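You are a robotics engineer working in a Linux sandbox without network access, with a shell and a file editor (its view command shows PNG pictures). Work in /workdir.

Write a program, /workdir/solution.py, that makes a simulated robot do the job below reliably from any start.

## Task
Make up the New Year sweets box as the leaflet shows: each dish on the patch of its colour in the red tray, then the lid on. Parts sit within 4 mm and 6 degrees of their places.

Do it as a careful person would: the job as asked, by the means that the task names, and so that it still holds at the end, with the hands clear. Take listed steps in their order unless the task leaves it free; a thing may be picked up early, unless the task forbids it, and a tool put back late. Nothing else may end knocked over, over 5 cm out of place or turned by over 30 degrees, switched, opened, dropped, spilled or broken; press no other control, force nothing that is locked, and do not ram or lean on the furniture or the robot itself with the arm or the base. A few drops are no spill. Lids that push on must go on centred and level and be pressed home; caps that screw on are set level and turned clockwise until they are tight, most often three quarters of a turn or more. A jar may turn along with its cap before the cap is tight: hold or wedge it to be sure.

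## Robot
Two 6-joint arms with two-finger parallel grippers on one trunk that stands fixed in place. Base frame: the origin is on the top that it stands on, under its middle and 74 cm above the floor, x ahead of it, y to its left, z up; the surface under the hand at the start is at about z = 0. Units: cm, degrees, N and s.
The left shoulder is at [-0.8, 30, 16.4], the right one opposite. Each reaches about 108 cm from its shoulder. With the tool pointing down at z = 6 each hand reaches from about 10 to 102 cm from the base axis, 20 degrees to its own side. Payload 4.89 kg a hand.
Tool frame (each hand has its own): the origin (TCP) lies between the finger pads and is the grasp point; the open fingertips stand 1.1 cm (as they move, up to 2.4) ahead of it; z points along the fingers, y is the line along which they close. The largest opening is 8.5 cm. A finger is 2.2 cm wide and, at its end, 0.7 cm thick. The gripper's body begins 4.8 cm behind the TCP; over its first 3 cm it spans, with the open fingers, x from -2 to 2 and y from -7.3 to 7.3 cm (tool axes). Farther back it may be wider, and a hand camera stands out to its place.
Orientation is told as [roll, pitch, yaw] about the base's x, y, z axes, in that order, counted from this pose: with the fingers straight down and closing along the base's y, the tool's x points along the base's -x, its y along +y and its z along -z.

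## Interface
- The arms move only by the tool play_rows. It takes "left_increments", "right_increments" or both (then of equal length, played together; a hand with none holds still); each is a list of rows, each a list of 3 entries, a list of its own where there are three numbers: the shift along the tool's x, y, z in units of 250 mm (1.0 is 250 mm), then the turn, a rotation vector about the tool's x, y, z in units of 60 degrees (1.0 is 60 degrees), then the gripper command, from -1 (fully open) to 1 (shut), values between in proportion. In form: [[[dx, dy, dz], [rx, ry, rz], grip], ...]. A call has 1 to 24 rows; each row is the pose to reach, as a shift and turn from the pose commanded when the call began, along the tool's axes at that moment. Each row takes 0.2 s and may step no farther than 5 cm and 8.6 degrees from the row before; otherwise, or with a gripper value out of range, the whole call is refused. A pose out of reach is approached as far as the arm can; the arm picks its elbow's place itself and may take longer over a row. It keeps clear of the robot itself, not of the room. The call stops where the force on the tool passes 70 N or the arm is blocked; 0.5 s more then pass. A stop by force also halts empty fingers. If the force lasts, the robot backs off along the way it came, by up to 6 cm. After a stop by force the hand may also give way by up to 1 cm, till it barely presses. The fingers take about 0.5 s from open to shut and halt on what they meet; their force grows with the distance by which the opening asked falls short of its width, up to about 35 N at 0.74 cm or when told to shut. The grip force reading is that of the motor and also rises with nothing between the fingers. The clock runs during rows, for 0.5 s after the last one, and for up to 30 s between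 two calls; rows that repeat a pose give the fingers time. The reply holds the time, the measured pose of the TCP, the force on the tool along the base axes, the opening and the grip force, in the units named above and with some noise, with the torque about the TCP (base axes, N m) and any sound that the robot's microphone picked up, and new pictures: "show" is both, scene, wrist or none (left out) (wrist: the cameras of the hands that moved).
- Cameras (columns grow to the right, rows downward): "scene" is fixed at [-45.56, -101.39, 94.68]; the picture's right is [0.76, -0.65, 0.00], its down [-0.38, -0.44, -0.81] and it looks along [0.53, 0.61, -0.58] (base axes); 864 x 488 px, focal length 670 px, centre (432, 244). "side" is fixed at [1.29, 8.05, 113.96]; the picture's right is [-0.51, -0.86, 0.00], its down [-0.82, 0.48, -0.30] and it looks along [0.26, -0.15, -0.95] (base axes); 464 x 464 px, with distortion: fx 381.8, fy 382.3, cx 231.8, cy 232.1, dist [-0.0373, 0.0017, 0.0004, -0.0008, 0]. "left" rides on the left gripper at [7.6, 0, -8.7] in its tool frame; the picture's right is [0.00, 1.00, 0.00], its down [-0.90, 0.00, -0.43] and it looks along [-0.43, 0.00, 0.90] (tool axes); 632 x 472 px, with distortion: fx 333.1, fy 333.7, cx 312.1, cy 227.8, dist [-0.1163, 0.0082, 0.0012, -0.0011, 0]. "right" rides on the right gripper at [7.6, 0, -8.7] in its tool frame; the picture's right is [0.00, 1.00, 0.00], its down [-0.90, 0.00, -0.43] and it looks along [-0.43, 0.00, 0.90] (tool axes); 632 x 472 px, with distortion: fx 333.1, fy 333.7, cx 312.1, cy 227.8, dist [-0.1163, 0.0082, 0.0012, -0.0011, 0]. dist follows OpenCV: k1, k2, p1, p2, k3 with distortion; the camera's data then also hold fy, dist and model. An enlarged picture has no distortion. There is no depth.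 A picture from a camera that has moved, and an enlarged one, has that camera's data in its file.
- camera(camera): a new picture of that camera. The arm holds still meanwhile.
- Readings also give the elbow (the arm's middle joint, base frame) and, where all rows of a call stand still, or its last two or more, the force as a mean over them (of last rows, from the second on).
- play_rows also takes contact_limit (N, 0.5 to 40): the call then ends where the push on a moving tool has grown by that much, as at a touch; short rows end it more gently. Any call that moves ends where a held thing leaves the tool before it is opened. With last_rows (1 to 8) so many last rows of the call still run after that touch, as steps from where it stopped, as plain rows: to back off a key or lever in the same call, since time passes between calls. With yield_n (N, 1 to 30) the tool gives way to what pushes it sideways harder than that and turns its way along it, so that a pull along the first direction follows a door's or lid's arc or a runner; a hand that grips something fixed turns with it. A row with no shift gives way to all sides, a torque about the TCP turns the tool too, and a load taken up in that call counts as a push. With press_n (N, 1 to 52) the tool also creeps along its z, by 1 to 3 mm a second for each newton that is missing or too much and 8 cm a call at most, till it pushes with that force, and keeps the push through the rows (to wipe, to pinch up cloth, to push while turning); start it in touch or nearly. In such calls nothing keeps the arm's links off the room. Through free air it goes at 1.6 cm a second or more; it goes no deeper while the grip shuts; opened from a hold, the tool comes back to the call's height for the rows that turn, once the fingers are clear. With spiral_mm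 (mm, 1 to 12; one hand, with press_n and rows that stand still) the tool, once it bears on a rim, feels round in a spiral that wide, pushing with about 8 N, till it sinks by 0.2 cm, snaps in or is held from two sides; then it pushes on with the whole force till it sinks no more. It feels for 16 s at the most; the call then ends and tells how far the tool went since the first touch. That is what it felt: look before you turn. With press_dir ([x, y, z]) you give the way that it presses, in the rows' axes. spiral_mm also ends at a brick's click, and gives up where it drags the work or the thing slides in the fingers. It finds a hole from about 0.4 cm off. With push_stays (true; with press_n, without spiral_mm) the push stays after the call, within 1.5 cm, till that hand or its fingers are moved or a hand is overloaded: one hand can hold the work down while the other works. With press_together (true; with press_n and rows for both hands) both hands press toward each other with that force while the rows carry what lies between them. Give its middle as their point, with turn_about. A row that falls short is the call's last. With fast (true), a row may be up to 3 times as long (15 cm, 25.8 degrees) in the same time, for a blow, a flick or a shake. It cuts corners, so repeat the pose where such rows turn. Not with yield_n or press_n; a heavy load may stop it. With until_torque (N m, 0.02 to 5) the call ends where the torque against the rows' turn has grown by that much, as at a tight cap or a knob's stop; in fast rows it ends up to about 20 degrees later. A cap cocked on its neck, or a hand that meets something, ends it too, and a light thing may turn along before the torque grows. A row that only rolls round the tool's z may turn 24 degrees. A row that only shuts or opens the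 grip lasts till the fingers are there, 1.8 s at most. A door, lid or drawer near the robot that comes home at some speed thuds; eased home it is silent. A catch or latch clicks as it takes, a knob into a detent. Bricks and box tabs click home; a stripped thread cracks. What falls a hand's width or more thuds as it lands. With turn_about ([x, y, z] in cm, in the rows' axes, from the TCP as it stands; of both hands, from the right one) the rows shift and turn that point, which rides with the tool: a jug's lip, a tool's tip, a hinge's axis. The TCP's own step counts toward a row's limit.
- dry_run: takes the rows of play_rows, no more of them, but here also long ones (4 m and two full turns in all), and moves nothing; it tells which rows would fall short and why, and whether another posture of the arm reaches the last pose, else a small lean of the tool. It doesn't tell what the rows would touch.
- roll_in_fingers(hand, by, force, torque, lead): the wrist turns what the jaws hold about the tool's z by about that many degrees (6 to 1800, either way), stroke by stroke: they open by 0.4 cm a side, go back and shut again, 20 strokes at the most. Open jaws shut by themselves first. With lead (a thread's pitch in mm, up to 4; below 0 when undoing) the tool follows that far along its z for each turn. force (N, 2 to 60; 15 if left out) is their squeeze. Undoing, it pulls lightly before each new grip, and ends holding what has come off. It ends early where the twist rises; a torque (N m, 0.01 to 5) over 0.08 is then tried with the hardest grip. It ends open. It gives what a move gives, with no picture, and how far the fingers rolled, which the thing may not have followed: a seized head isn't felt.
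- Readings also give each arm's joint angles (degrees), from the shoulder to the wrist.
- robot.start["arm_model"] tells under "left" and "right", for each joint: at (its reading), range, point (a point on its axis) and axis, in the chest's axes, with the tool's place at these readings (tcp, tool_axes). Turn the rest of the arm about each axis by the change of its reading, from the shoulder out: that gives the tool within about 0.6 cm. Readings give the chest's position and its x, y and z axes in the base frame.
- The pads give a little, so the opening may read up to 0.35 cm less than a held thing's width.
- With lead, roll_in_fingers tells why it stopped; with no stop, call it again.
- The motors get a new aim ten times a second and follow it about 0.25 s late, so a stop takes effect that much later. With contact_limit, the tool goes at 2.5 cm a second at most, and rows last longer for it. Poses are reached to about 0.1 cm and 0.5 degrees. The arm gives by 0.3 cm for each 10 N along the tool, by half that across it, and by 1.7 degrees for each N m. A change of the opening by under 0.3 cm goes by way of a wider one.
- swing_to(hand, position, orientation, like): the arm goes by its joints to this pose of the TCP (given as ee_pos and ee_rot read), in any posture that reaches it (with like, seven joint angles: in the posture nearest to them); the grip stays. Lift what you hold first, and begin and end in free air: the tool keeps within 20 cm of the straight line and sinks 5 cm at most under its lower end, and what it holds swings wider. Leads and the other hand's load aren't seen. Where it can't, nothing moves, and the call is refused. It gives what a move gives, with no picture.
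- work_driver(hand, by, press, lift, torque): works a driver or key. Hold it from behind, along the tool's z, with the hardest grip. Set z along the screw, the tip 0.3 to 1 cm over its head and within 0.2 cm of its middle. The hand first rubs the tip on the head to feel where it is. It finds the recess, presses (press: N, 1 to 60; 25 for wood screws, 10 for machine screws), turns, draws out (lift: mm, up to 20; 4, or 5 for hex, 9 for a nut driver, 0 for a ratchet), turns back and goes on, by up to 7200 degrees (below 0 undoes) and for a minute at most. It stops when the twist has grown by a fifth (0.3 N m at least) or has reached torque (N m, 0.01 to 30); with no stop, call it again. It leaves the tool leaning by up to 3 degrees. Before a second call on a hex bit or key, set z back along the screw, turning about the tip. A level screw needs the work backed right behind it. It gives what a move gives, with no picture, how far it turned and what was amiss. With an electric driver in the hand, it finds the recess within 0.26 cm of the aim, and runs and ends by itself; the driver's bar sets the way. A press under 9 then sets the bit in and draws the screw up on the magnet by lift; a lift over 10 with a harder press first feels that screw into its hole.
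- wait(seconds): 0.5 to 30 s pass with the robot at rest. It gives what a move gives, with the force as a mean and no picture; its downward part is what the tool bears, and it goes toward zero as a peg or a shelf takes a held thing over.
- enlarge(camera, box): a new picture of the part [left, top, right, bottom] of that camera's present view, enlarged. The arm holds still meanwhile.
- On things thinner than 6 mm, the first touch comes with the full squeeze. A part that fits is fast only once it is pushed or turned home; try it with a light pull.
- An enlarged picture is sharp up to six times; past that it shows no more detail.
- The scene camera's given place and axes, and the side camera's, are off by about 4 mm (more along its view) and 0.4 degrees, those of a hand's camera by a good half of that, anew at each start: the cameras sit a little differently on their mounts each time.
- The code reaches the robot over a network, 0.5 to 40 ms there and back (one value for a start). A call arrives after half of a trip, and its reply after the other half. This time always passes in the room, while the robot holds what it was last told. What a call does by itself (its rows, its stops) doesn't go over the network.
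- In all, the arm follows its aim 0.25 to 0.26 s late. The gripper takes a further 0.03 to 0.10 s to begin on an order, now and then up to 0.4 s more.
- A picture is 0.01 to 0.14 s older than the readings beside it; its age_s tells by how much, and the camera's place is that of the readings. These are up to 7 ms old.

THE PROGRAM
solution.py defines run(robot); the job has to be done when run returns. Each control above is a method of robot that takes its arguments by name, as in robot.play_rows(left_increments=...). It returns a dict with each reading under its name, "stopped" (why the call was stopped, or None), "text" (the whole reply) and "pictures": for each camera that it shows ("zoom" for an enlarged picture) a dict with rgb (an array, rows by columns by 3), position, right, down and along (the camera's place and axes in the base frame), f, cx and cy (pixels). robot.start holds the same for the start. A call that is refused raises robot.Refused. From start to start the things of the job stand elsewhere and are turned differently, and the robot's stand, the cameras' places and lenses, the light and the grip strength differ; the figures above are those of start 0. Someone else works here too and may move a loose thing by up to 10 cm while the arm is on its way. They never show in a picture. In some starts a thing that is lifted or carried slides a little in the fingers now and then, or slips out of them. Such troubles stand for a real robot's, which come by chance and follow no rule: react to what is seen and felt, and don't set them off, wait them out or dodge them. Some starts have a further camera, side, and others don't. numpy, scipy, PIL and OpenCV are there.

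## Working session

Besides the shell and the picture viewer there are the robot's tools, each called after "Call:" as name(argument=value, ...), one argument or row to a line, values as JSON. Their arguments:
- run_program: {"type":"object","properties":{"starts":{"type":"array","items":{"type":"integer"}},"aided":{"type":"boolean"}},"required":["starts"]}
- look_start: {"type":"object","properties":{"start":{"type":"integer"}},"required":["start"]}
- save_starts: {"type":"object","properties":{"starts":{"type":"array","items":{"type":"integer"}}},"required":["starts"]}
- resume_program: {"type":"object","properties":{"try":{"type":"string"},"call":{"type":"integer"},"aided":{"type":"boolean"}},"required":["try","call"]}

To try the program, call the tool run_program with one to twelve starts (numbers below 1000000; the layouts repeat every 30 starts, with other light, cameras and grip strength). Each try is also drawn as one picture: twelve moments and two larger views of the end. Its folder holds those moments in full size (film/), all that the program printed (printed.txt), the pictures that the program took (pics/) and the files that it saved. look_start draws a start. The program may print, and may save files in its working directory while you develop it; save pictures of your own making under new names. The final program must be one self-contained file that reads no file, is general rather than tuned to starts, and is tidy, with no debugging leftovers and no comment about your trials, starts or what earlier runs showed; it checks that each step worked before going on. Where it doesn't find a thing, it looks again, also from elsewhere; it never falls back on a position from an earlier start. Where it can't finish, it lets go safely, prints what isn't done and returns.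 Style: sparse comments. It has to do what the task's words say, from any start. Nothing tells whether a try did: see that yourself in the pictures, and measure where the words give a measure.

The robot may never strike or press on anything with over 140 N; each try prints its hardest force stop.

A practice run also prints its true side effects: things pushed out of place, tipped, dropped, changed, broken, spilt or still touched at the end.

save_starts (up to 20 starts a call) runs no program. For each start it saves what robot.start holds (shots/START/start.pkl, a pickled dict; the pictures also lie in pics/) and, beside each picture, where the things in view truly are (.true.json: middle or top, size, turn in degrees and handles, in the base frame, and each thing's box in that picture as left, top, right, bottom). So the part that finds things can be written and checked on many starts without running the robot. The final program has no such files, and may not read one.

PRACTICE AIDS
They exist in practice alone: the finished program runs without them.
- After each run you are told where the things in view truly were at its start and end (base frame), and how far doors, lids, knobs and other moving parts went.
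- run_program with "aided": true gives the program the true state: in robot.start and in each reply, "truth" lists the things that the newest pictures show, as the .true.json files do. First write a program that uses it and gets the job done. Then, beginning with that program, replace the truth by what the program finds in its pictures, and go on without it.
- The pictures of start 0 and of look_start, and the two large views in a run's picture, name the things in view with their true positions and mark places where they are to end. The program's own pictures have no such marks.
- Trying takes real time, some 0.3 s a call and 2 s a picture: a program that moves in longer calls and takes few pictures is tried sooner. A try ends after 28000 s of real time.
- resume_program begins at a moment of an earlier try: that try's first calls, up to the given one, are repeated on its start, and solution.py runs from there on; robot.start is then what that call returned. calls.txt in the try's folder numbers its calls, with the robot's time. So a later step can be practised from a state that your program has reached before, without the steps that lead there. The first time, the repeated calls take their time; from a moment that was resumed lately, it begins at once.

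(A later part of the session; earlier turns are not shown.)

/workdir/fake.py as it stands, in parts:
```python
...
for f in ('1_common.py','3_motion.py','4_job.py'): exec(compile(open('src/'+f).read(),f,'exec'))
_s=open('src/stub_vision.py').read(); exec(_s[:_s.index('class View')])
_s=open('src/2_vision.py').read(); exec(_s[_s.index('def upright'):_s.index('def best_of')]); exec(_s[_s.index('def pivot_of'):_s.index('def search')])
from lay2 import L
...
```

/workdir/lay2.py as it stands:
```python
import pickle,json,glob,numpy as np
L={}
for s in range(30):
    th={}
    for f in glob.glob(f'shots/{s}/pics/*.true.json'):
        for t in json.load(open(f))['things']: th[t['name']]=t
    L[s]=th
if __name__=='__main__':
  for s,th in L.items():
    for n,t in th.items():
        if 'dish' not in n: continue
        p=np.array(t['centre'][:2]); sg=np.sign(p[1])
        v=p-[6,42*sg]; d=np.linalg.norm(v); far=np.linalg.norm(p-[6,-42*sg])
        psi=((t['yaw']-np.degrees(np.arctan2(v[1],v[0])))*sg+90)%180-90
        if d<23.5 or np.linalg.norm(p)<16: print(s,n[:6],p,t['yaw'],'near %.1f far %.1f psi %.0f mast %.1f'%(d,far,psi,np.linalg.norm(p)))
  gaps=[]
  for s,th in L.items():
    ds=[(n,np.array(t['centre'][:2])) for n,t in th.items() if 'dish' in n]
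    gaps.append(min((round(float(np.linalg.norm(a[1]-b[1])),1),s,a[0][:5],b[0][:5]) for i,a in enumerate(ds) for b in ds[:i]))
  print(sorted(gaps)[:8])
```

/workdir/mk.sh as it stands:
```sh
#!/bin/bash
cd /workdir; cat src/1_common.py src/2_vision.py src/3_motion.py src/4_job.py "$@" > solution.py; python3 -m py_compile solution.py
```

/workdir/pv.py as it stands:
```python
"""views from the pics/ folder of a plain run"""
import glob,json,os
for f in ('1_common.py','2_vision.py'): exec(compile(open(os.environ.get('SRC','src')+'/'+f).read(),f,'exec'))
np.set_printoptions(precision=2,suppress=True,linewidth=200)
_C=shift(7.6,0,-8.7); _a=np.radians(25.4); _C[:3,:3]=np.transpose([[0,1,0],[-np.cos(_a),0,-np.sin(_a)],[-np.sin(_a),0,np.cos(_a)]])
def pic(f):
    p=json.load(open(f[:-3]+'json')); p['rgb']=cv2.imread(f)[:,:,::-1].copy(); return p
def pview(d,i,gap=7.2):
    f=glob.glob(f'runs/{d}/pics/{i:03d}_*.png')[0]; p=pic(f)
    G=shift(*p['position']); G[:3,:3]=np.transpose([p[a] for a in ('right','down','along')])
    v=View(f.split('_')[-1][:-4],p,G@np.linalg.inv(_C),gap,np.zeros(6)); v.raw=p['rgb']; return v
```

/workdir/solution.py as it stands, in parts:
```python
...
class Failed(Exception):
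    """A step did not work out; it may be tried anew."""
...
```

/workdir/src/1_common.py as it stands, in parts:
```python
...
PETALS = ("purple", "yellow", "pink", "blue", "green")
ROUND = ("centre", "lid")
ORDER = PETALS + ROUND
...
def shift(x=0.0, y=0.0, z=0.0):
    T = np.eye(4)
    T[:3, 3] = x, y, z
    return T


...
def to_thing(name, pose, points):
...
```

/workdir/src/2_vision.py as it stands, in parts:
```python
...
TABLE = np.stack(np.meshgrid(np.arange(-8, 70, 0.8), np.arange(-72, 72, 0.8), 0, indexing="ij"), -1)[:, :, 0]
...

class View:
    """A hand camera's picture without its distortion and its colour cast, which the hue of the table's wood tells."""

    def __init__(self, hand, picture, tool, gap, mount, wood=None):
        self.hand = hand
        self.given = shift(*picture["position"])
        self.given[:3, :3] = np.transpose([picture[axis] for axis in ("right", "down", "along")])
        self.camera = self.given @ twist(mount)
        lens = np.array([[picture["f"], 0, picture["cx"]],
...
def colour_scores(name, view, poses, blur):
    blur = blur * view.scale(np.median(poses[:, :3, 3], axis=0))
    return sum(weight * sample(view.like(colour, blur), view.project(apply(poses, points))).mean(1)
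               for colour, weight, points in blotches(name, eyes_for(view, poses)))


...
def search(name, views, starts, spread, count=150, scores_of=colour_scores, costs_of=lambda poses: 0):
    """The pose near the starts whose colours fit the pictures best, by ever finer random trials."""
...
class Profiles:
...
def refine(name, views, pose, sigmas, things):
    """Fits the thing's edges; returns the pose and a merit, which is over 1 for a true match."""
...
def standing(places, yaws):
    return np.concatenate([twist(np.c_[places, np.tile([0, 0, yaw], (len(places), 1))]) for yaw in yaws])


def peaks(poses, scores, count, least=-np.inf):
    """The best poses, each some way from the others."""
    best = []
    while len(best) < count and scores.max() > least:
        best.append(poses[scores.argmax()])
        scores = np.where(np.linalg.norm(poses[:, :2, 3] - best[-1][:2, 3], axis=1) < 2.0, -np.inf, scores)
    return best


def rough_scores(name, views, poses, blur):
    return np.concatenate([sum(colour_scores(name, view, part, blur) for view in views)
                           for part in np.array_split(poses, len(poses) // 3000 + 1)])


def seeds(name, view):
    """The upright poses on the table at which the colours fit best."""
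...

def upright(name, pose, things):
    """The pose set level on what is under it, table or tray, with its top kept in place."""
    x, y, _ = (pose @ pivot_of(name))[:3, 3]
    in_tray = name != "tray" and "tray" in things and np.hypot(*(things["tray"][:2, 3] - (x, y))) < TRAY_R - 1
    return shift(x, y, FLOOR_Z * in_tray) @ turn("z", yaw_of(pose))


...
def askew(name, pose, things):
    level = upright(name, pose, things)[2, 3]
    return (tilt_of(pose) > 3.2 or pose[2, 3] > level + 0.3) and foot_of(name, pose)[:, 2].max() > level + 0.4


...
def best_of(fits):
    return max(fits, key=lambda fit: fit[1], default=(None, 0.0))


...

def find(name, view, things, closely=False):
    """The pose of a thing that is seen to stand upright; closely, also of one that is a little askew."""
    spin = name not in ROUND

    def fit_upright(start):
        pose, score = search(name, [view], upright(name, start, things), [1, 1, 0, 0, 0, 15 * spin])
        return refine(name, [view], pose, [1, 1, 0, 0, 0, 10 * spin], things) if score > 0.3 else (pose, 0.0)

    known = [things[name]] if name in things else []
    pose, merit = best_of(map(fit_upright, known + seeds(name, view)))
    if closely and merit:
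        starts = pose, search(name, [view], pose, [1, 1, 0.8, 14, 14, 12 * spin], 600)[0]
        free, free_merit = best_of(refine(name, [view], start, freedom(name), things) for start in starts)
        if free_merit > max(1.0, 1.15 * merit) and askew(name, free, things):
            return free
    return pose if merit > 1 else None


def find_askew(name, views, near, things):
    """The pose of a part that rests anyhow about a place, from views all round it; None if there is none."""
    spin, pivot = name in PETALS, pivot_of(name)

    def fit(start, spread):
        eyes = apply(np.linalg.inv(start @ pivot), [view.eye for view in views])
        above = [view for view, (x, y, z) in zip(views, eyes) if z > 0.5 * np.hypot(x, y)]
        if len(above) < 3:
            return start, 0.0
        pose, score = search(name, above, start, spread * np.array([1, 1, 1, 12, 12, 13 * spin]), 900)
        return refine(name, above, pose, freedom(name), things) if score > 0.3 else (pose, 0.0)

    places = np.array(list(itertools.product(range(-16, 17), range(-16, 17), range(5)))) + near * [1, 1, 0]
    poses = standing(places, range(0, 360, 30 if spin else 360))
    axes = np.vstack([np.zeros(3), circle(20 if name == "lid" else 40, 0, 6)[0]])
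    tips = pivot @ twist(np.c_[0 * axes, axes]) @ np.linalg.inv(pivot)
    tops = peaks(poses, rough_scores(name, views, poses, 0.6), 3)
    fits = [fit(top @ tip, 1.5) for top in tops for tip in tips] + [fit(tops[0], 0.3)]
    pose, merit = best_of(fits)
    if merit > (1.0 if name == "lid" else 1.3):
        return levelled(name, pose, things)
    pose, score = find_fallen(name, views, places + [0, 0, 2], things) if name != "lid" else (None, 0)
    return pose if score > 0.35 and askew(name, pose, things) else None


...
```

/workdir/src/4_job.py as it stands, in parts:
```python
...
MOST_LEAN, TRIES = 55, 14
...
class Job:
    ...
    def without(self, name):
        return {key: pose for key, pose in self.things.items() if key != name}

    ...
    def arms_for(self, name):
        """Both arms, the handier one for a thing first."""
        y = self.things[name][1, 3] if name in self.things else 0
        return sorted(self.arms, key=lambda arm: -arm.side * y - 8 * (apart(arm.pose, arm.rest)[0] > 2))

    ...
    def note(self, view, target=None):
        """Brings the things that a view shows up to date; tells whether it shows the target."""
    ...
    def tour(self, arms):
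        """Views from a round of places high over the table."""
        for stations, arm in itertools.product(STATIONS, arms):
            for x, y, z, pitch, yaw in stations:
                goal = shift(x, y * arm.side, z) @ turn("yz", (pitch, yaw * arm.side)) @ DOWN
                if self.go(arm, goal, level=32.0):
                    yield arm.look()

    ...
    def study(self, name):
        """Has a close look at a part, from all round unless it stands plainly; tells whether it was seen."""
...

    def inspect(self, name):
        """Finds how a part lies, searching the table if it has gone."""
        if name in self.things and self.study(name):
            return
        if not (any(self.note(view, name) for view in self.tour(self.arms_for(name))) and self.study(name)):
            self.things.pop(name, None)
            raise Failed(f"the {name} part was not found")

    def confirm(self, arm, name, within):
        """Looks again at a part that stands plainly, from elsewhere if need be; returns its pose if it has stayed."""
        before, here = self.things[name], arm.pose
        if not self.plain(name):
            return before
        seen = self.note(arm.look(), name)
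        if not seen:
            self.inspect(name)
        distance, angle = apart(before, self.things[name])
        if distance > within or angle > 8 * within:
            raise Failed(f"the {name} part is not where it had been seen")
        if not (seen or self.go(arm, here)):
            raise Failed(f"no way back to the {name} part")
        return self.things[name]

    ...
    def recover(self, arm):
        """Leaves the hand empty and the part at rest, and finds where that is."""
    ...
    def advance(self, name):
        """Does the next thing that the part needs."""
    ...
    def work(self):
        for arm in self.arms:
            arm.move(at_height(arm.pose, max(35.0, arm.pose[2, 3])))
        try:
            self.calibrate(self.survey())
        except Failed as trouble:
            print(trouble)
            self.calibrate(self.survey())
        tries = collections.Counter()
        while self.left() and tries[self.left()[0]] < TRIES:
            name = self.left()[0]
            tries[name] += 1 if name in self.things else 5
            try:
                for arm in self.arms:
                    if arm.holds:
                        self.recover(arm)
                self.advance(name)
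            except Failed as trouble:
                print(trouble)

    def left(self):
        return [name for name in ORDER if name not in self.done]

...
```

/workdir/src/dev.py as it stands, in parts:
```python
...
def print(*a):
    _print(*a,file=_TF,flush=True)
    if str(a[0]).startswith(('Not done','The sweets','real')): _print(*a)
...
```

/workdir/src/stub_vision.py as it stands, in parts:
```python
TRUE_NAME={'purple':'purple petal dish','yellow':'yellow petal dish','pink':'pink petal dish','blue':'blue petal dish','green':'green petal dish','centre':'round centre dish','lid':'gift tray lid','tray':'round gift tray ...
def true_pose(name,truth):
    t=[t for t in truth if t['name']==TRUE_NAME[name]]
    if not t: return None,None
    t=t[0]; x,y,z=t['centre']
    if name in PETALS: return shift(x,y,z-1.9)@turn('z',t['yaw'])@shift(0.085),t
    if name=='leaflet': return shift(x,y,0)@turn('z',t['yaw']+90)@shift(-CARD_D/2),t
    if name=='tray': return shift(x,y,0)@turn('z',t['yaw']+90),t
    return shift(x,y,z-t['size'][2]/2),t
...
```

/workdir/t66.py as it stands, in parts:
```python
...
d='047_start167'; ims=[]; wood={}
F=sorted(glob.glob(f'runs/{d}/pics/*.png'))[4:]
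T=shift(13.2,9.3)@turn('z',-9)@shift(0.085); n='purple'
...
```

View /tmp/m.png

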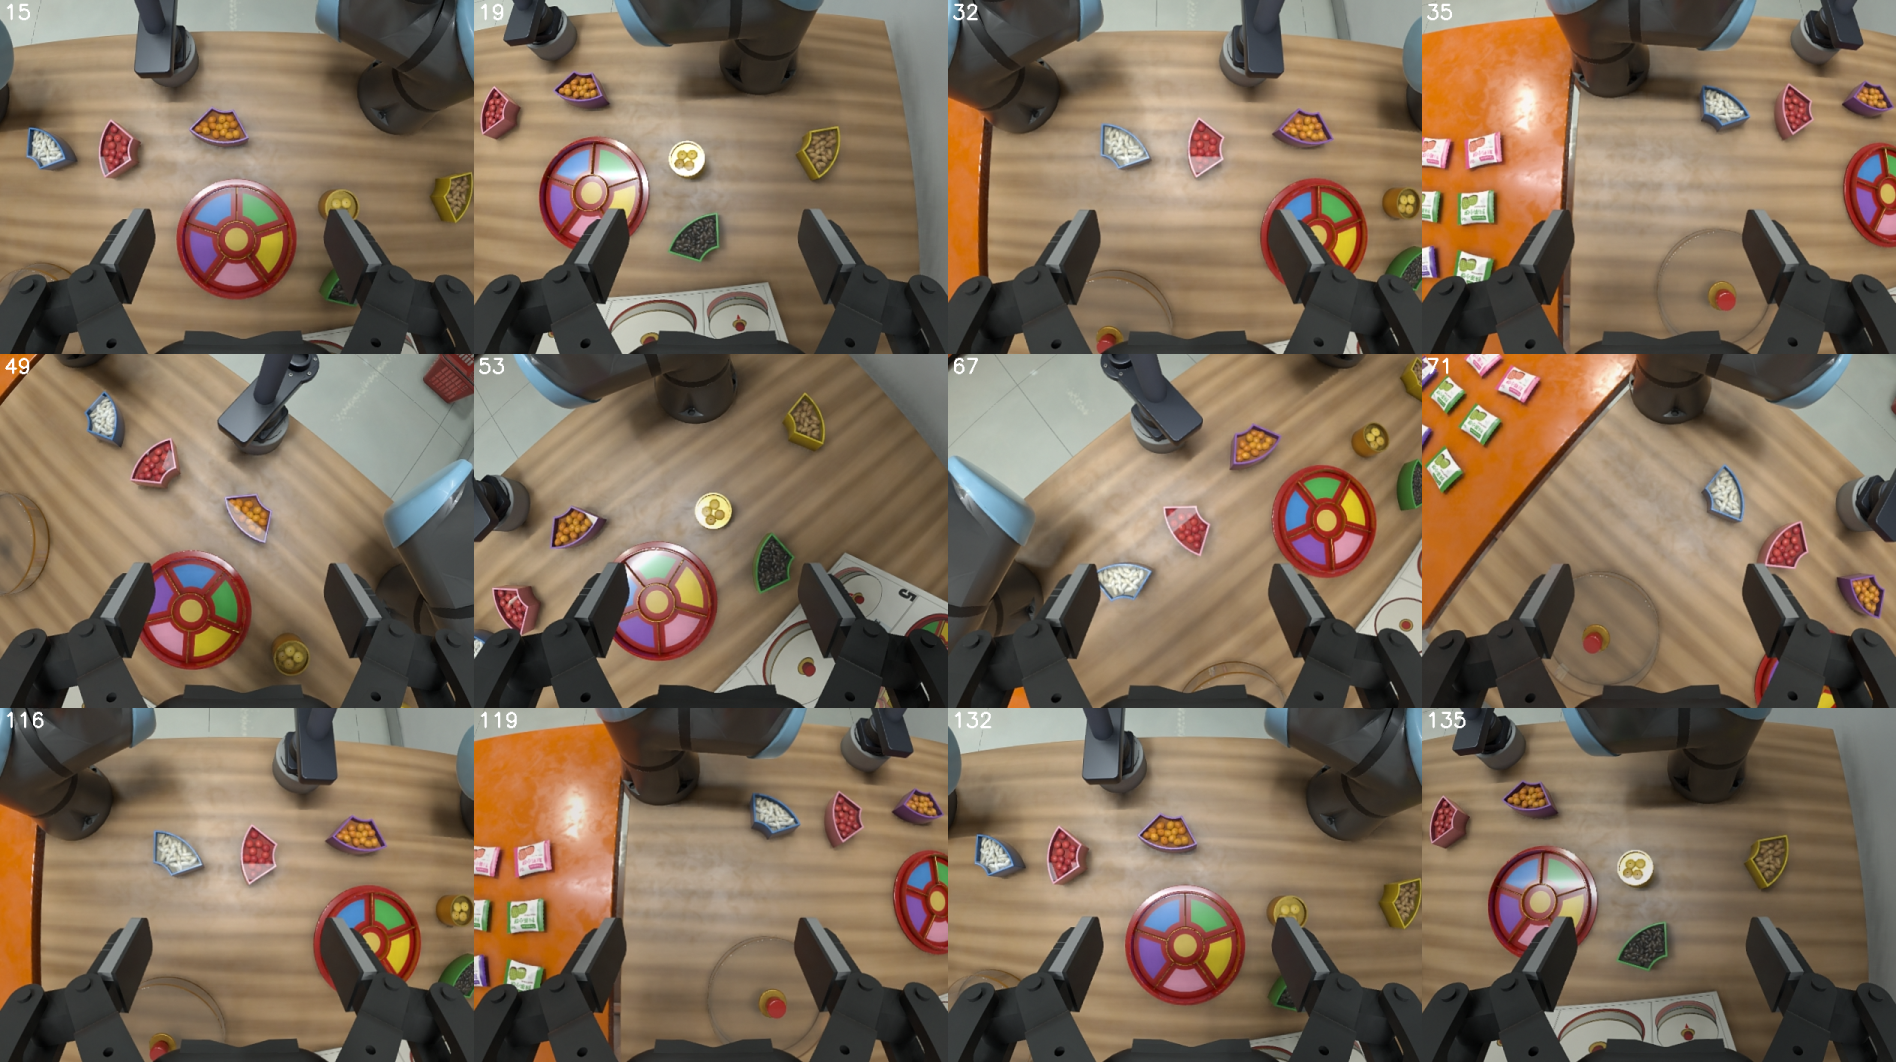

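```bash
cd /workdir && export OMP_NUM_THREADS=1 OPENBLAS_NUM_THREADS=1; python3 - <<'E'
p='src/2_vision.py'; s=open(p).read()
s=s.replace('def peaks(poses, scores, count, least=-np.inf):','def peaks(poses, scores, count, least=-np.inf, spacing=2.0):').replace('axis=1) < 2.0, -np.inf, scores)','axis=1) < spacing, -np.inf, scores)')
s=s.replace('''def upright(name, pose, things):
''','''def likely_places(name, views, things):
    """The upright poses, clear of the things, at which the colours fit best over all the views."""
    places = TABLE[::2, ::2].reshape(-1, 3) if name in PETALS else TABLE.reshape(-1, 3)
    places = places[np.min([to_thing(key, at, places) for key, at in things.items()], axis=0) > 1]
    poses = standing(places, range(0, 360, 30 if name in PETALS else 360))
    return peaks(poses, sum(rough_scores(name, [view], poses, 0.5) for view in views), 2, spacing=15)


def upright(name, pose, things):
''')
open(p,'w').write(s)
E
cat > t67.py <<'E'
import sys,time
exec(open('pv.py').read())
_s=open('src/stub_vision.py').read(); exec(_s[:_s.index('class View')])
from lay2 import L
for d in sys.argv[1:]:
    k=int(d.split('start')[1])%30; TH={}
    for n in TRUE_NAME:
        T,_=true_pose(n,list(L[k].values())); TH[n]=T if T is not None else shift(32,2 if k!=20 else -3) if k!=17 else shift(32,12)
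    TH['corner']=shift(*TH['tray'][:2,3]+[40.5,60])
    F=sorted(glob.glob(f'runs/{d}/pics/*.png'))[4:]
    V=[pview(d,int(os.path.basename(f)[:3]),8.5) for f in F[:16 if '167' in d else 7]]; s=d
    for n in ORDER:
        t=time.time(); P=likely_places(n,V,{a:b for a,b in TH.items() if a!=n}); sc=[sum(colour_scores(n,v,p[None],0.5)[0] for v in V) for p in P]
        s+=' | %s %.1f (%.1f/%.1f)'%(n[:2],np.linalg.norm((P[0]-TH[n])[:2,3]),*sc)
        if n=='purple': tt=time.time()-t
    print(s,'%.0fs'%tt,flush=True)
E
(timeout 400 python3 t67.py 047_start167 045_start1004 045_start1018 > /tmp/f1.txt 2>&1 &)
timeout 400 python3 t67.py 046_start1009 046_start1042 046_start1089 047_start170 > /tmp/f2.txt 2>&1; sleep 12; cat /tmp/f1.txt /tmp/f2.txt
```

```text
047_start167 | pu 0.6 (0.3/0.2) | ye 1.5 (0.7/0.2) | pi 0.9 (1.1/0.4) | bl 1.0 (0.6/0.1) | gr 0.9 (0.8/0.5) | ce 0.6 (4.6/2.2) | li 0.1 (4.3/1.0) 6s
045_start1004 | pu 0.9 (0.1/0.0) | ye 0.4 (0.6/0.1) | pi 49.6 (0.1/0.1) | bl 0.2 (0.4/0.1) | gr 0.8 (0.8/0.1) | ce 0.4 (2.1/0.7) | li 0.2 (2.1/0.6) 3s
045_start1018 | pu 1.2 (0.5/-0.0) | ye 0.6 (0.6/0.1) | pi 5.9 (0.2/0.1) | bl 0.6 (0.4/0.1) | gr 0.2 (0.8/0.1) | ce 0.8 (2.8/0.8) | li 0.5 (1.0/0.5) 2s
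046_start1009 | pu 90.6 (0.0/0.0) | ye 0.5 (1.1/0.1) | pi 0.6 (0.2/0.1) | bl 0.7 (0.5/0.1) | gr 1.0 (0.5/0.1) | ce 0.5 (2.6/0.7) | li 0.4 (3.0/0.6) 2s
046_start1042 | pu 0.7 (0.2/0.0) | ye 0.2 (1.3/0.1) | pi 0.7 (0.2/0.1) | bl 2.1 (0.3/0.1) | gr 0.6 (1.5/0.1) | ce 0.2 (2.1/1.0) | li 0.1 (1.1/0.5) 2s
046_start1089 | pu 0.1 (1.2/0.0) | ye 0.1 (0.6/0.1) | pi 0.7 (0.5/0.1) | bl 0.9 (0.3/0.1) | gr 0.6 (0.4/0.1) | ce 0.5 (2.2/0.8) | li 0.8 (1.4/0.5) 2s
047_start170 | pu 0.8 (0.2/0.0) | ye 1.0 (0.9/0.1) | pi 1.2 (0.3/0.1) | bl 0.4 (0.9/0.1) | gr 0.6 (0.5/0.0) | ce 0.2 (2.2/1.7) | li 0.4 (1.5/0.9) 2s
```

```bash
cd /workdir && export OMP_NUM_THREADS=1 OPENBLAS_NUM_THREADS=1 && python3 - <<'E'
p='src/2_vision.py'; s=open(p).read()
old=s[s.index('def likely_places'):s.index('def upright(name')]
s=s.replace(old,'')
old=s[s.index('def find(name, view'):s.index('    if closely and merit:')]
new='''def fit_upright(name, view, start, things):
    spin = name not in ROUND
    pose, score = search(name, [view], upright(name, start, things), [1, 1, 0, 0, 0, 15 * spin])
    return refine(name, [view], pose, [1, 1, 0, 0, 0, 10 * spin], things) if score > 0.3 else (pose, 0.0)


def find(name, view, things, closely=False):
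    """The pose of a thing that is seen to stand upright; closely, also of one that is a little askew."""
    known = [things[name]] if name in things else []
    pose, merit = best_of(fit_upright(name, view, start, things) for start in known + seeds(name, view))
'''
s=s.replace(old,new).replace("[1, 1, 0.8, 14, 14, 12 * spin], 600)[0]","[1, 1, 0.8, 14, 14, 12 * (name in PETALS)], 600)[0]")
s=s.replace('''def find_askew(name''','''def likely_places(name, views, things):
    """Free places where the views together hint at a part that none of them shows for sure, the likeliest first."""
    places = (TABLE[::2, ::2] if name in PETALS else TABLE).reshape(-1, 3)
    places = places[np.min([to_thing(key, at, places) for key, at in things.items()], axis=0) > 1]
    poses = standing(places, range(0, 360, 20 if name in PETALS else 360))
    hints = peaks(poses, sum(rough_scores(name, [view], poses, 0.35).clip(0) for view in views), 12)
    merits = np.sum([[fit_upright(name, view, hint, things)[1] for hint in hints] for view in views], axis=0)
    return peaks(np.array(hints), merits, 2, spacing=12)


def find_askew(name''')
open(p,'w').write(s)
s=open('t67.py').read()
s=s.replace("sum(colour_scores(n,v,p[None],0.5)[0] for v in V)","sum(fit_upright(n,v,p,{})[1] for v in V)")
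open('t67.py','w').write(s)
E
grep -n "closely" src/*.py | cut -c1-170
(timeout 400 python3 t67.py 047_start167 045_start1004 045_start1018 > /tmp/f1.txt 2>&1 &)
timeout 400 python3 t67.py 046_start1009 046_start1042 046_start1089 047_start170 045_start1048 > /tmp/f2.txt 2>&1; sleep 5; cat /tmp/f1.txt /tmp/f2.txt
```

```text
src/2_vision.py:464:def find(name, view, things, closely=False):
src/2_vision.py:465:    """The pose of a thing that is seen to stand upright; closely, also of one that is a little askew."""
src/2_vision.py:468:    if closely and merit:
src/4_job.py:137:            pose = find(name, view, self.things, closely=name == target)
Traceback (most recent call last):
  File "/workdir/t67.py", line 14, in <module>
    s+=' | %s %.1f (%.1f/%.1f)'%(n[:2],np.linalg.norm((P[0]-TH[n])[:2,3]),*sc)
       ~~~~~~~~~~~~~~~~~~~~~~~~^~~~~~~~~~~~~~~~~~~~~~~~~~~~~~~~~~~~~~~~~~~~~~~
TypeError: not enough arguments for format string
```

```bash
cd /workdir && export OMP_NUM_THREADS=1 OPENBLAS_NUM_THREADS=1; pkill -f t67.py; sed -i 's/14, 14, 12 \* (name in PETALS)\], 600/14, 14, 12 * (name not in ROUND)], 600/' src/2_vision.py; sed -i 's/,\*sc)/,*(sc+[0])[:2])/' t67.py; echo ok
```

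```text
ok
```

```bash
cd /workdir && export OMP_NUM_THREADS=1 OPENBLAS_NUM_THREADS=1; grep -c "12 \* (name not in ROUND)" src/2_vision.py; grep -c "sc+\[0\]" t67.py
timeout 400 python3 t67.py 047_start167 045_start1004 045_start1018 > /tmp/f1.txt 2>&1 &
timeout 400 python3 t67.py 046_start1009 046_start1042 046_start1089 047_start170 045_start1048 > /tmp/f2.txt 2>&1; wait; cat /tmp/f1.txt /tmp/f2.txt
```

```text
1
1
047_start167 | pu 0.6 (5.7/0.0) | ye 1.0 (26.0/0.0) | pi 0.9 (14.0/0.0) | bl 1.0 (12.6/0.0) | gr 0.9 (1.8/0.0) | ce 2.9 (11.4/2.6) | li 0.1 (20.7/0.4) 13s
045_start1004 | pu 0.9 (3.4/0.0) | ye 0.4 (14.2/0.0) | pi 0.3 (0.9/0.0) | bl 0.2 (3.3/0.0) | gr 0.8 (19.6/0.0) | ce 0.4 (9.3/0.2) | li 0.2 (11.4/0.4) 5s
045_start1018 | pu 1.2 (13.8/0.0) | ye 0.6 (13.1/0.0) | pi 5.5 (0.0/0.0) | bl 0.6 (2.6/0.0) | gr 0.2 (20.4/0.0) | ce 3.3 (8.1/0.6) | li 0.5 (4.3/0.4) 5s
046_start1009 | pu 1.0 (4.9/0.0) | ye 0.5 (23.4/0.0) | pi 0.6 (8.9/0.0) | bl 0.7 (6.2/0.0) | gr 1.0 (22.8/0.0) | ce 1.8 (8.5/0.4) | li 0.4 (14.8/0.2) 5s
046_start1042 | pu 0.7 (0.0/0.0) | ye 0.2 (30.0/0.0) | pi 0.7 (0.0/0.0) | bl 0.5 (4.3/0.0) | gr 0.6 (25.1/0.0) | ce 2.2 (4.9/1.2) | li 0.1 (5.9/0.2) 5s
046_start1089 | pu 0.1 (14.8/0.0) | ye 0.1 (14.3/0.0) | pi 0.7 (24.3/0.0) | bl 0.9 (3.9/0.0) | gr 0.6 (4.5/0.0) | ce 1.8 (10.1/1.0) | li 0.8 (5.9/0.3) 5s
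047_start170 | pu 0.8 (2.7/0.0) | ye 1.0 (18.1/0.0) | pi 1.2 (0.4/0.0) | bl 0.4 (9.2/0.0) | gr 0.6 (12.8/0.0) | ce 2.1 (7.2/1.7) | li 0.4 (4.4/0.1) 5s
045_start1048 | pu 0.4 (12.0/0.0) | ye 0.6 (15.2/0.0) | pi 1.2 (4.6/0.0) | bl 0.6 (2.5/0.0) | gr 0.2 (23.6/0.0) | ce 2.4 (8.4/0.8) | li 0.5 (6.6/0.4) 5s
```

```bash
cd /workdir && export OMP_NUM_THREADS=1 OPENBLAS_NUM_THREADS=1 && python3 - <<'E'
p='src/4_job.py'; s=open(p).read()
old=s[s.index('    def inspect(self, name):'):s.index('    def confirm(self')]
new='''    def leads(self, name):
        """Searches the table for a part; returns where it is seen, or else where it may be."""
        views = []
        for view in self.tour(self.arms_for(name)):
            if self.note(view, name):
                return [self.things[name]]
            views.append(view)
        return likely_places(name, views, self.without(name)) if views else []

    def inspect(self, name):
        """Finds how a part lies, wherever it has gone."""
        if name in self.things and self.study(name):
            return
        for lead in self.leads(name):
            self.things[name] = lead
            if self.study(name):
                return
        self.things.pop(name, None)
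        raise Failed(f"the {name} part was not found")

'''
s=s.replace(old,new)
old=s[s.index('        tries = collections.Counter()'):s.index('    def left(self):')]
new='''        tries, unseen = collections.Counter(), [name for name in ORDER if name not in self.things]
        while self.left() and tries[self.left()[0]] < TRIES:
            name = self.left()[0]
            try:
                while unseen:
                    self.inspect(unseen.pop())
                for arm in self.arms:
                    if arm.holds:
                        self.recover(arm)
                self.advance(name)
            except Failed as trouble:
                print(trouble)
            tries[name] += 1 if name in self.things else 5

'''
s=s.replace(old,new)
open(p,'w').write(s)
E
python3 fuzz.py "[17,47,8]"; ./mk.sh && python3 -c "import solution" && awk 'length>120' solution.py | wc -l; rm -rf src_old11; cp -r src src_old11; md5sum solution.py; diff -r src_old10 src_old11 | head -130
```

```text
17 17 OK wall 9.0 calls 228   
47 17 OK wall 9.0 calls 204   
8 8 OK wall 1.4 calls 207   
0
7502912cf0d8da9b29ec59b8081f819e  solution.py
diff -r src_old10/2_vision.py src_old11/2_vision.py
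404c404
< def peaks(poses, scores, count, least=-np.inf):
---
> def peaks(poses, scores, count, least=-np.inf, spacing=2.0):
409c409
<         scores = np.where(np.linalg.norm(poses[:, :2, 3] - best[-1][:2, 3], axis=1) < 2.0, -np.inf, scores)
---
>         scores = np.where(np.linalg.norm(poses[:, :2, 3] - best[-1][:2, 3], axis=1) < spacing, -np.inf, scores)
458,459c458
< def find(name, view, things, closely=False):
<     """The pose of a thing that is seen to stand upright; closely, also of one that is a little askew."""
---
> def fit_upright(name, view, start, things):
460a460,461
>     pose, score = search(name, [view], upright(name, start, things), [1, 1, 0, 0, 0, 15 * spin])
>     return refine(name, [view], pose, [1, 1, 0, 0, 0, 10 * spin], things) if score > 0.3 else (pose, 0.0)
462,464d462
<     def fit_upright(start):
<         pose, score = search(name, [view], upright(name, start, things), [1, 1, 0, 0, 0, 15 * spin])
<         return refine(name, [view], pose, [1, 1, 0, 0, 0, 10 * spin], things) if score > 0.3 else (pose, 0.0)
465a464,465
> def find(name, view, things, closely=False):
>     """The pose of a thing that is seen to stand upright; closely, also of one that is a little askew."""
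467c467
<     pose, merit = best_of(map(fit_upright, known + seeds(name, view)))
---
>     pose, merit = best_of(fit_upright(name, view, start, things) for start in known + seeds(name, view))
469c469
<         starts = pose, search(name, [view], pose, [1, 1, 0.8, 14, 14, 12 * spin], 600)[0]
---
>         starts = pose, search(name, [view], pose, [1, 1, 0.8, 14, 14, 12 * (name not in ROUND)], 600)[0]
473a474,483
> 
> 
> def likely_places(name, views, things):
>     """Free places where the views together hint at a part that none of them shows for sure, the likeliest first."""
>     places = (TABLE[::2, ::2] if name in PETALS else TABLE).reshape(-1, 3)
>     places = places[np.min([to_thing(key, at, places) for key, at in things.items()], axis=0) > 1]
>     poses = standing(places, range(0, 360, 20 if name in PETALS else 360))
>     hints = peaks(poses, sum(rough_scores(name, [view], poses, 0.35).clip(0) for view in views), 12)
>     merits = np.sum([[fit_upright(name, view, hint, things)[1] for hint in hints] for view in views], axis=0)
>     return peaks(np.array(hints), merits, 2, spacing=12)
diff -r src_old10/4_job.py src_old11/4_job.py
240a241,249
>     def leads(self, name):
>         """Searches the table for a part; returns where it is seen, or else where it may be."""
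>         views = []
>         for view in self.tour(self.arms_for(name)):
>             if self.note(view, name):
>                 return [self.things[name]]
>             views.append(view)
>         return likely_places(name, views, self.without(name)) if views else []
> 
242c251
<         """Finds how a part lies, searching the table if it has gone."""
---
>         """Finds how a part lies, wherever it has gone."""
245,247c254,259
<         if not (any(self.note(view, name) for view in self.tour(self.arms_for(name))) and self.study(name)):
<             self.things.pop(name, None)
<             raise Failed(f"the {name} part was not found")
---
>         for lead in self.leads(name):
>             self.things[name] = lead
>             if self.study(name):
>                 return
>         self.things.pop(name, None)
>         raise Failed(f"the {name} part was not found")
582c594
<         tries = collections.Counter()
---
>         tries, unseen = collections.Counter(), [name for name in ORDER if name not in self.things]
585d596
<             tries[name] += 1 if name in self.things else 5
586a598,599
>                 while unseen:
>                     self.inspect(unseen.pop())
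592a606
>             tries[name] += 1 if name in self.things else 5
```

Call:
run_program(
  starts=[167,1096,1037,1033,1046,177,181,190],
)

```text
start 167: the program ran to its end; ended at 453 s after 327 calls; force stops 0; side effects: none; picture: runs/048_start167/film.png
truly, at the start (base frame, cm): pink petal dish middle [16.9, -8.0, 1.9], turned -93.0 degrees; yellow petal dish middle [24.6, 51.4, 1.9], turned 65.0 degrees; green petal dish middle [39.3, 31.0, 1.9], turned -142.0 degrees; blue petal dish middle [16.9, -21.9, 1.9], turned 144.0 degrees; purple petal dish middle [13.2, 9.3, 1.9], turned -9.0 degrees; round centre dish middle [26.5, 29.0, 1.9], turned 153.0 degrees; gift tray lid middle [47.3, -23.3, 3.6], turned 15.0 degrees; leaflet middle [58.5, 22.7, 13.3], turned -84.0 degrees; round gift tray middle [32.0, 12.0, 1.1], turned -90.0 degrees
truly, at the end (base frame, cm): pink petal dish middle [37.9, 12.1, 2.5], turned 0.0 degrees; yellow petal dish middle [33.8, 17.6, 2.5], turned 72.0 degrees; green petal dish middle [27.2, 15.5, 2.5], turned 144.0 degrees; blue petal dish middle [27.4, 8.7, 2.5], turned -144.0 degrees; purple petal dish middle [33.8, 6.4, 2.5], turned -72.0 degrees; round centre dish middle [32.0, 12.1, 2.5], turned 153.0 degrees; gift tray lid middle [32.0, 12.0, 4.2], turned 15.0 degrees
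the yellow part has slipped from the fingers
The sweets box is made up.

start 1096: the program ran to its end; ended at 403 s after 284 calls; force stops 0; side effects: none; picture: runs/048_start1096/film.png
truly, at the start (base frame, cm): pink petal dish middle [9.4, -16.8, 1.9], turned 40.0 degrees; yellow petal dish middle [8.1, 22.5, 1.9], turned -21.0 degrees; green petal dish middle [39.6, 20.6, 1.9], turned 143.0 degrees; blue petal dish middle [21.8, -28.4, 1.9], turned 164.0 degrees; purple petal dish middle [22.2, 21.6, 1.9], turned -38.0 degrees; round centre dish middle [47.5, 32.6, 1.9], turned 14.0 degrees; gift tray lid middle [37.5, -24.0, 3.6], turned -90.0 degrees; leaflet middle [57.4, 2.0, 13.3], turned -90.0 degrees; round gift tray middle [27.0, 2.0, 1.1], turned -90.0 degrees
truly, at the end (base frame, cm): pink petal dish middle [32.9, 2.0, 2.5], turned 0.0 degrees; yellow petal dish middle [28.8, 7.6, 2.5], turned 72.0 degrees; green petal dish middle [22.3, 5.4, 2.5], turned 144.0 degrees; blue petal dish middle [22.3, -1.4, 2.5], turned -144.0 degrees; purple petal dish middle [28.9, -3.6, 2.5], turned -72.0 degrees; round centre dish middle [27.0, 2.0, 2.5], turned 12.0 degrees; gift tray lid middle [27.1, 2.0, 4.2], turned -90.0 degrees
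The sweets box is made up.

start 1037: the program ran to its end; ended at 427 s after 307 calls; force stops 0; side effects: none; picture: runs/048_start1037/film.png
truly, at the start (base frame, cm): pink petal dish middle [16.9, -8.0, 1.9], turned -93.0 degrees; yellow petal dish middle [24.6, 51.4, 1.9], turned 65.0 degrees; green petal dish middle [39.3, 31.0, 1.9], turned -142.0 degrees; blue petal dish middle [16.9, -21.9, 1.9], turned 144.0 degrees; purple petal dish middle [13.2, 9.3, 1.9], turned -9.0 degrees; round centre dish middle [26.5, 29.0, 1.9], turned 153.0 degrees; gift tray lid middle [47.3, -23.3, 3.6], turned 15.0 degrees; leaflet middle [58.5, 22.7, 13.3], turned -84.0 degrees; round gift tray middle [32.0, 12.0, 1.1], turned -90.0 degrees
truly, at the end (base frame, cm): pink petal dish middle [37.9, 12.1, 2.5], turned 0.0 degrees; yellow petal dish middle [33.9, 17.6, 2.5], turned 72.0 degrees; green petal dish middle [27.2, 15.4, 2.5], turned 144.0 degrees; blue petal dish middle [27.3, 8.6, 2.5], turned -144.0 degrees; purple petal dish middle [33.8, 6.5, 2.5], turned -72.0 degrees; round centre dish middle [32.0, 12.1, 2.5], turned 153.0 degrees; gift tray lid middle [32.1, 11.9, 4.2], turned 15.0 degrees
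the top of the blue part was not felt
the blue part is not where it had been seen
The sweets box is made up.

start 1033: the program ran to its end; ended at 497 s after 355 calls; force stops 0; side effects: none; picture: runs/048_start1033/film.png
truly, at the start (base frame, cm): pink petal dish middle [19.4, -15.2, 1.9], turned 112.0 degrees; yellow petal dish middle [19.9, 35.7, 1.9], turned 3.0 degrees; green petal dish middle [47.6, 37.2, 1.9], turned -44.0 degrees; blue petal dish middle [22.2, -33.6, 1.9], turned -110.0 degrees; purple petal dish middle [9.2, 14.3, 1.9], turned 21.0 degrees; round centre dish middle [45.1, 22.9, 1.9], turned 179.0 degrees; gift tray lid middle [40.8, -22.8, 3.6], turned -84.0 degrees; leaflet middle [62.4, 2.0, 13.3], turned -90.0 degrees; round gift tray middle [32.0, 2.0, 1.1], turned -90.0 degrees
truly, at the end (base frame, cm): pink petal dish middle [37.9, 2.0, 2.5], turned 0.0 degrees; yellow petal dish middle [33.8, 7.6, 2.5], turned 72.0 degrees; green petal dish middle [27.2, 5.4, 2.5], turned 144.0 degrees; blue petal dish middle [27.2, -1.5, 2.5], turned -144.0 degrees; purple petal dish middle [33.7, -3.6, 2.5], turned -72.0 degrees; round centre dish middle [32.0, 2.0, 2.5], turned 178.0 degrees; gift tray lid middle [32.1, 2.0, 4.2], turned -84.0 degrees
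the pink part has slipped from the fingers
The sweets box is made up.

start 1046: the program ran to its end; ended at 440 s after 307 calls; force stops 0; side effects: none; picture: runs/048_start1046/film.png
truly, at the start (base frame, cm): pink petal dish middle [31.7, -23.3, 1.9], turned 133.0 degrees; yellow petal dish middle [9.0, 25.0, 1.9], turned -24.0 degrees; green petal dish middle [34.2, 26.5, 1.9], turned 76.0 degrees; blue petal dish middle [22.1, -37.1, 1.9], turned 22.0 degrees; purple petal dish middle [20.0, 19.6, 1.9], turned 19.0 degrees; round centre dish middle [34.0, 15.3, 1.9], turned 172.0 degrees; gift tray lid middle [40.7, -43.0, 3.6], turned 167.0 degrees; leaflet middle [56.6, -4.3, 13.3], turned -88.0 degrees; round gift tray middle [27.0, -3.0, 1.1], turned -90.0 degrees
truly, at the end (base frame, cm): pink petal dish middle [32.9, -2.9, 2.5], turned 0.0 degrees; yellow petal dish middle [28.8, 2.6, 2.5], turned 72.0 degrees; green petal dish middle [22.3, 0.4, 2.5], turned 144.0 degrees; blue petal dish middle [22.2, -6.5, 2.5], turned -144.0 degrees; purple petal dish middle [28.8, -8.6, 2.5], turned -72.0 degrees; round centre dish middle [27.1, -3.0, 2.5], turned 171.0 degrees; gift tray lid middle [27.1, -3.1, 4.2], turned 167.0 degrees
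the pink part is not where it had been seen
the pink part is not where it had been seen
The sweets box is made up.

start 177: the program ran to its end; ended at 483 s after 341 calls; force stops 0; side effects: none; picture: runs/048_start177/film.png
truly, at the start (base frame, cm): pink petal dish middle [13.6, -10.5, 1.9], turned -139.0 degrees; yellow petal dish middle [29.3, 45.4, 1.9], turned -10.0 degrees; green petal dish middle [40.2, 29.1, 1.9], turned -36.0 degrees; blue petal dish middle [20.4, -36.3, 1.9], turned -12.0 degrees; purple petal dish middle [20.4, 23.3, 1.9], turned 6.0 degrees; round centre dish middle [20.9, 34.0, 1.9], turned -114.0 degrees; gift tray lid middle [38.9, -31.6, 3.6], turned -72.0 degrees; leaflet middle [62.4, 2.0, 13.3], turned -90.0 degrees; round gift tray middle [32.0, 2.0, 1.1], turned -90.0 degrees
truly, at the end (base frame, cm): pink petal dish middle [37.9, 2.0, 2.5], turned -2.0 degrees; yellow petal dish middle [33.8, 7.6, 2.5], turned 72.0 degrees; green petal dish middle [27.3, 5.5, 2.5], turned 144.0 degrees; blue petal dish middle [27.3, -1.5, 2.5], turned -144.0 degrees; purple petal dish middle [33.8, -3.6, 2.5], turned -72.0 degrees; round centre dish middle [32.0, 2.0, 2.5], turned -116.0 degrees; gift tray lid middle [32.1, 1.9, 4.2], turned -76.0 degrees
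the pink part has slipped from the fingers
The sweets box is made up.

start 181: the program ran to its end; ended at 492 s after 357 calls; force stops 0; side effects: none; picture: runs/048_start181/film.png
truly, at the start (base frame, cm): pink petal dish middle [23.8, -21.0, 1.9], turned 178.0 degrees; yellow petal dish middle [11.2, 26.7, 1.9], turned -122.0 degrees; green petal dish middle [43.2, 22.3, 1.9], turned 125.0 degrees; blue petal dish middle [25.1, -40.4, 1.9], turned 104.0 degrees; purple petal dish middle [28.8, 24.7, 1.9], turned -130.0 degrees; round centre dish middle [42.3, 35.8, 1.9], turned 126.0 degrees; gift tray lid middle [51.6, -31.8, 3.6], turned 92.0 degrees; leaflet middle [61.2, 3.2, 13.3], turned -88.0 degrees; round gift tray middle [32.0, 2.0, 1.1], turned -90.0 degrees
truly, at the end (base frame, cm): pink petal dish middle [37.9, 2.1, 2.5], turned 1.0 degrees; yellow petal dish middle [33.8, 7.6, 2.5], turned 72.0 degrees; green petal dish middle [27.3, 5.3, 2.5], turned 145.0 degrees; blue petal dish middle [27.3, -1.5, 2.5], turned -144.0 degrees; purple petal dish middle [33.9, -3.5, 2.5], turned -72.0 degrees; round centre dish middle [32.0, 2.0, 2.5], turned 132.0 degrees; gift tray lid middle [32.1, 1.8, 4.2], turned 93.0 degrees
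the green part has slipped from the fingers
the lid part has slipped from the fingers
The sweets box is made up.

start 190: the program ran to its end; ended at 436 s after 300 calls; force stops 0; side effects: none; picture: runs/048_start190/film.png
truly, at the start (base frame, cm): pink petal dish middle [10.3, -13.1, 1.9], turned -80.0 degrees; yellow petal dish middle [36.3, 27.3, 1.9], turned -140.0 degrees; green petal dish middle [26.8, 12.0, 1.9], turned 115.0 degrees; blue petal dish middle [29.6, -47.8, 1.9], turned 34.0 degrees; purple petal dish middle [13.6, 29.1, 1.9], turned -150.0 degrees; round centre dish middle [49.5, 23.2, 1.9], turned -8.0 degrees; gift tray lid middle [56.2, -40.3, 3.6], turned 12.0 degrees; leaflet middle [57.6, -5.4, 13.3], turned -85.0 degrees; round gift tray middle [32.0, -8.0, 1.1], turned -90.0 degrees
truly, at the end (base frame, cm): pink petal dish middle [37.8, -8.0, 2.5], turned 0.0 degrees; yellow petal dish middle [33.8, -2.4, 2.5], turned 73.0 degrees; green petal dish middle [27.2, -4.6, 2.5], turned 143.0 degrees; blue petal dish middle [27.2, -11.3, 2.5], turned -144.0 degrees; purple petal dish middle [33.8, -13.5, 2.5], turned -72.0 degrees; round centre dish middle [32.0, -8.0, 2.5], turned -7.0 degrees; gift tray lid middle [32.1, -7.9, 4.2], turned 12.0 degrees
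The sweets box is made up.
```

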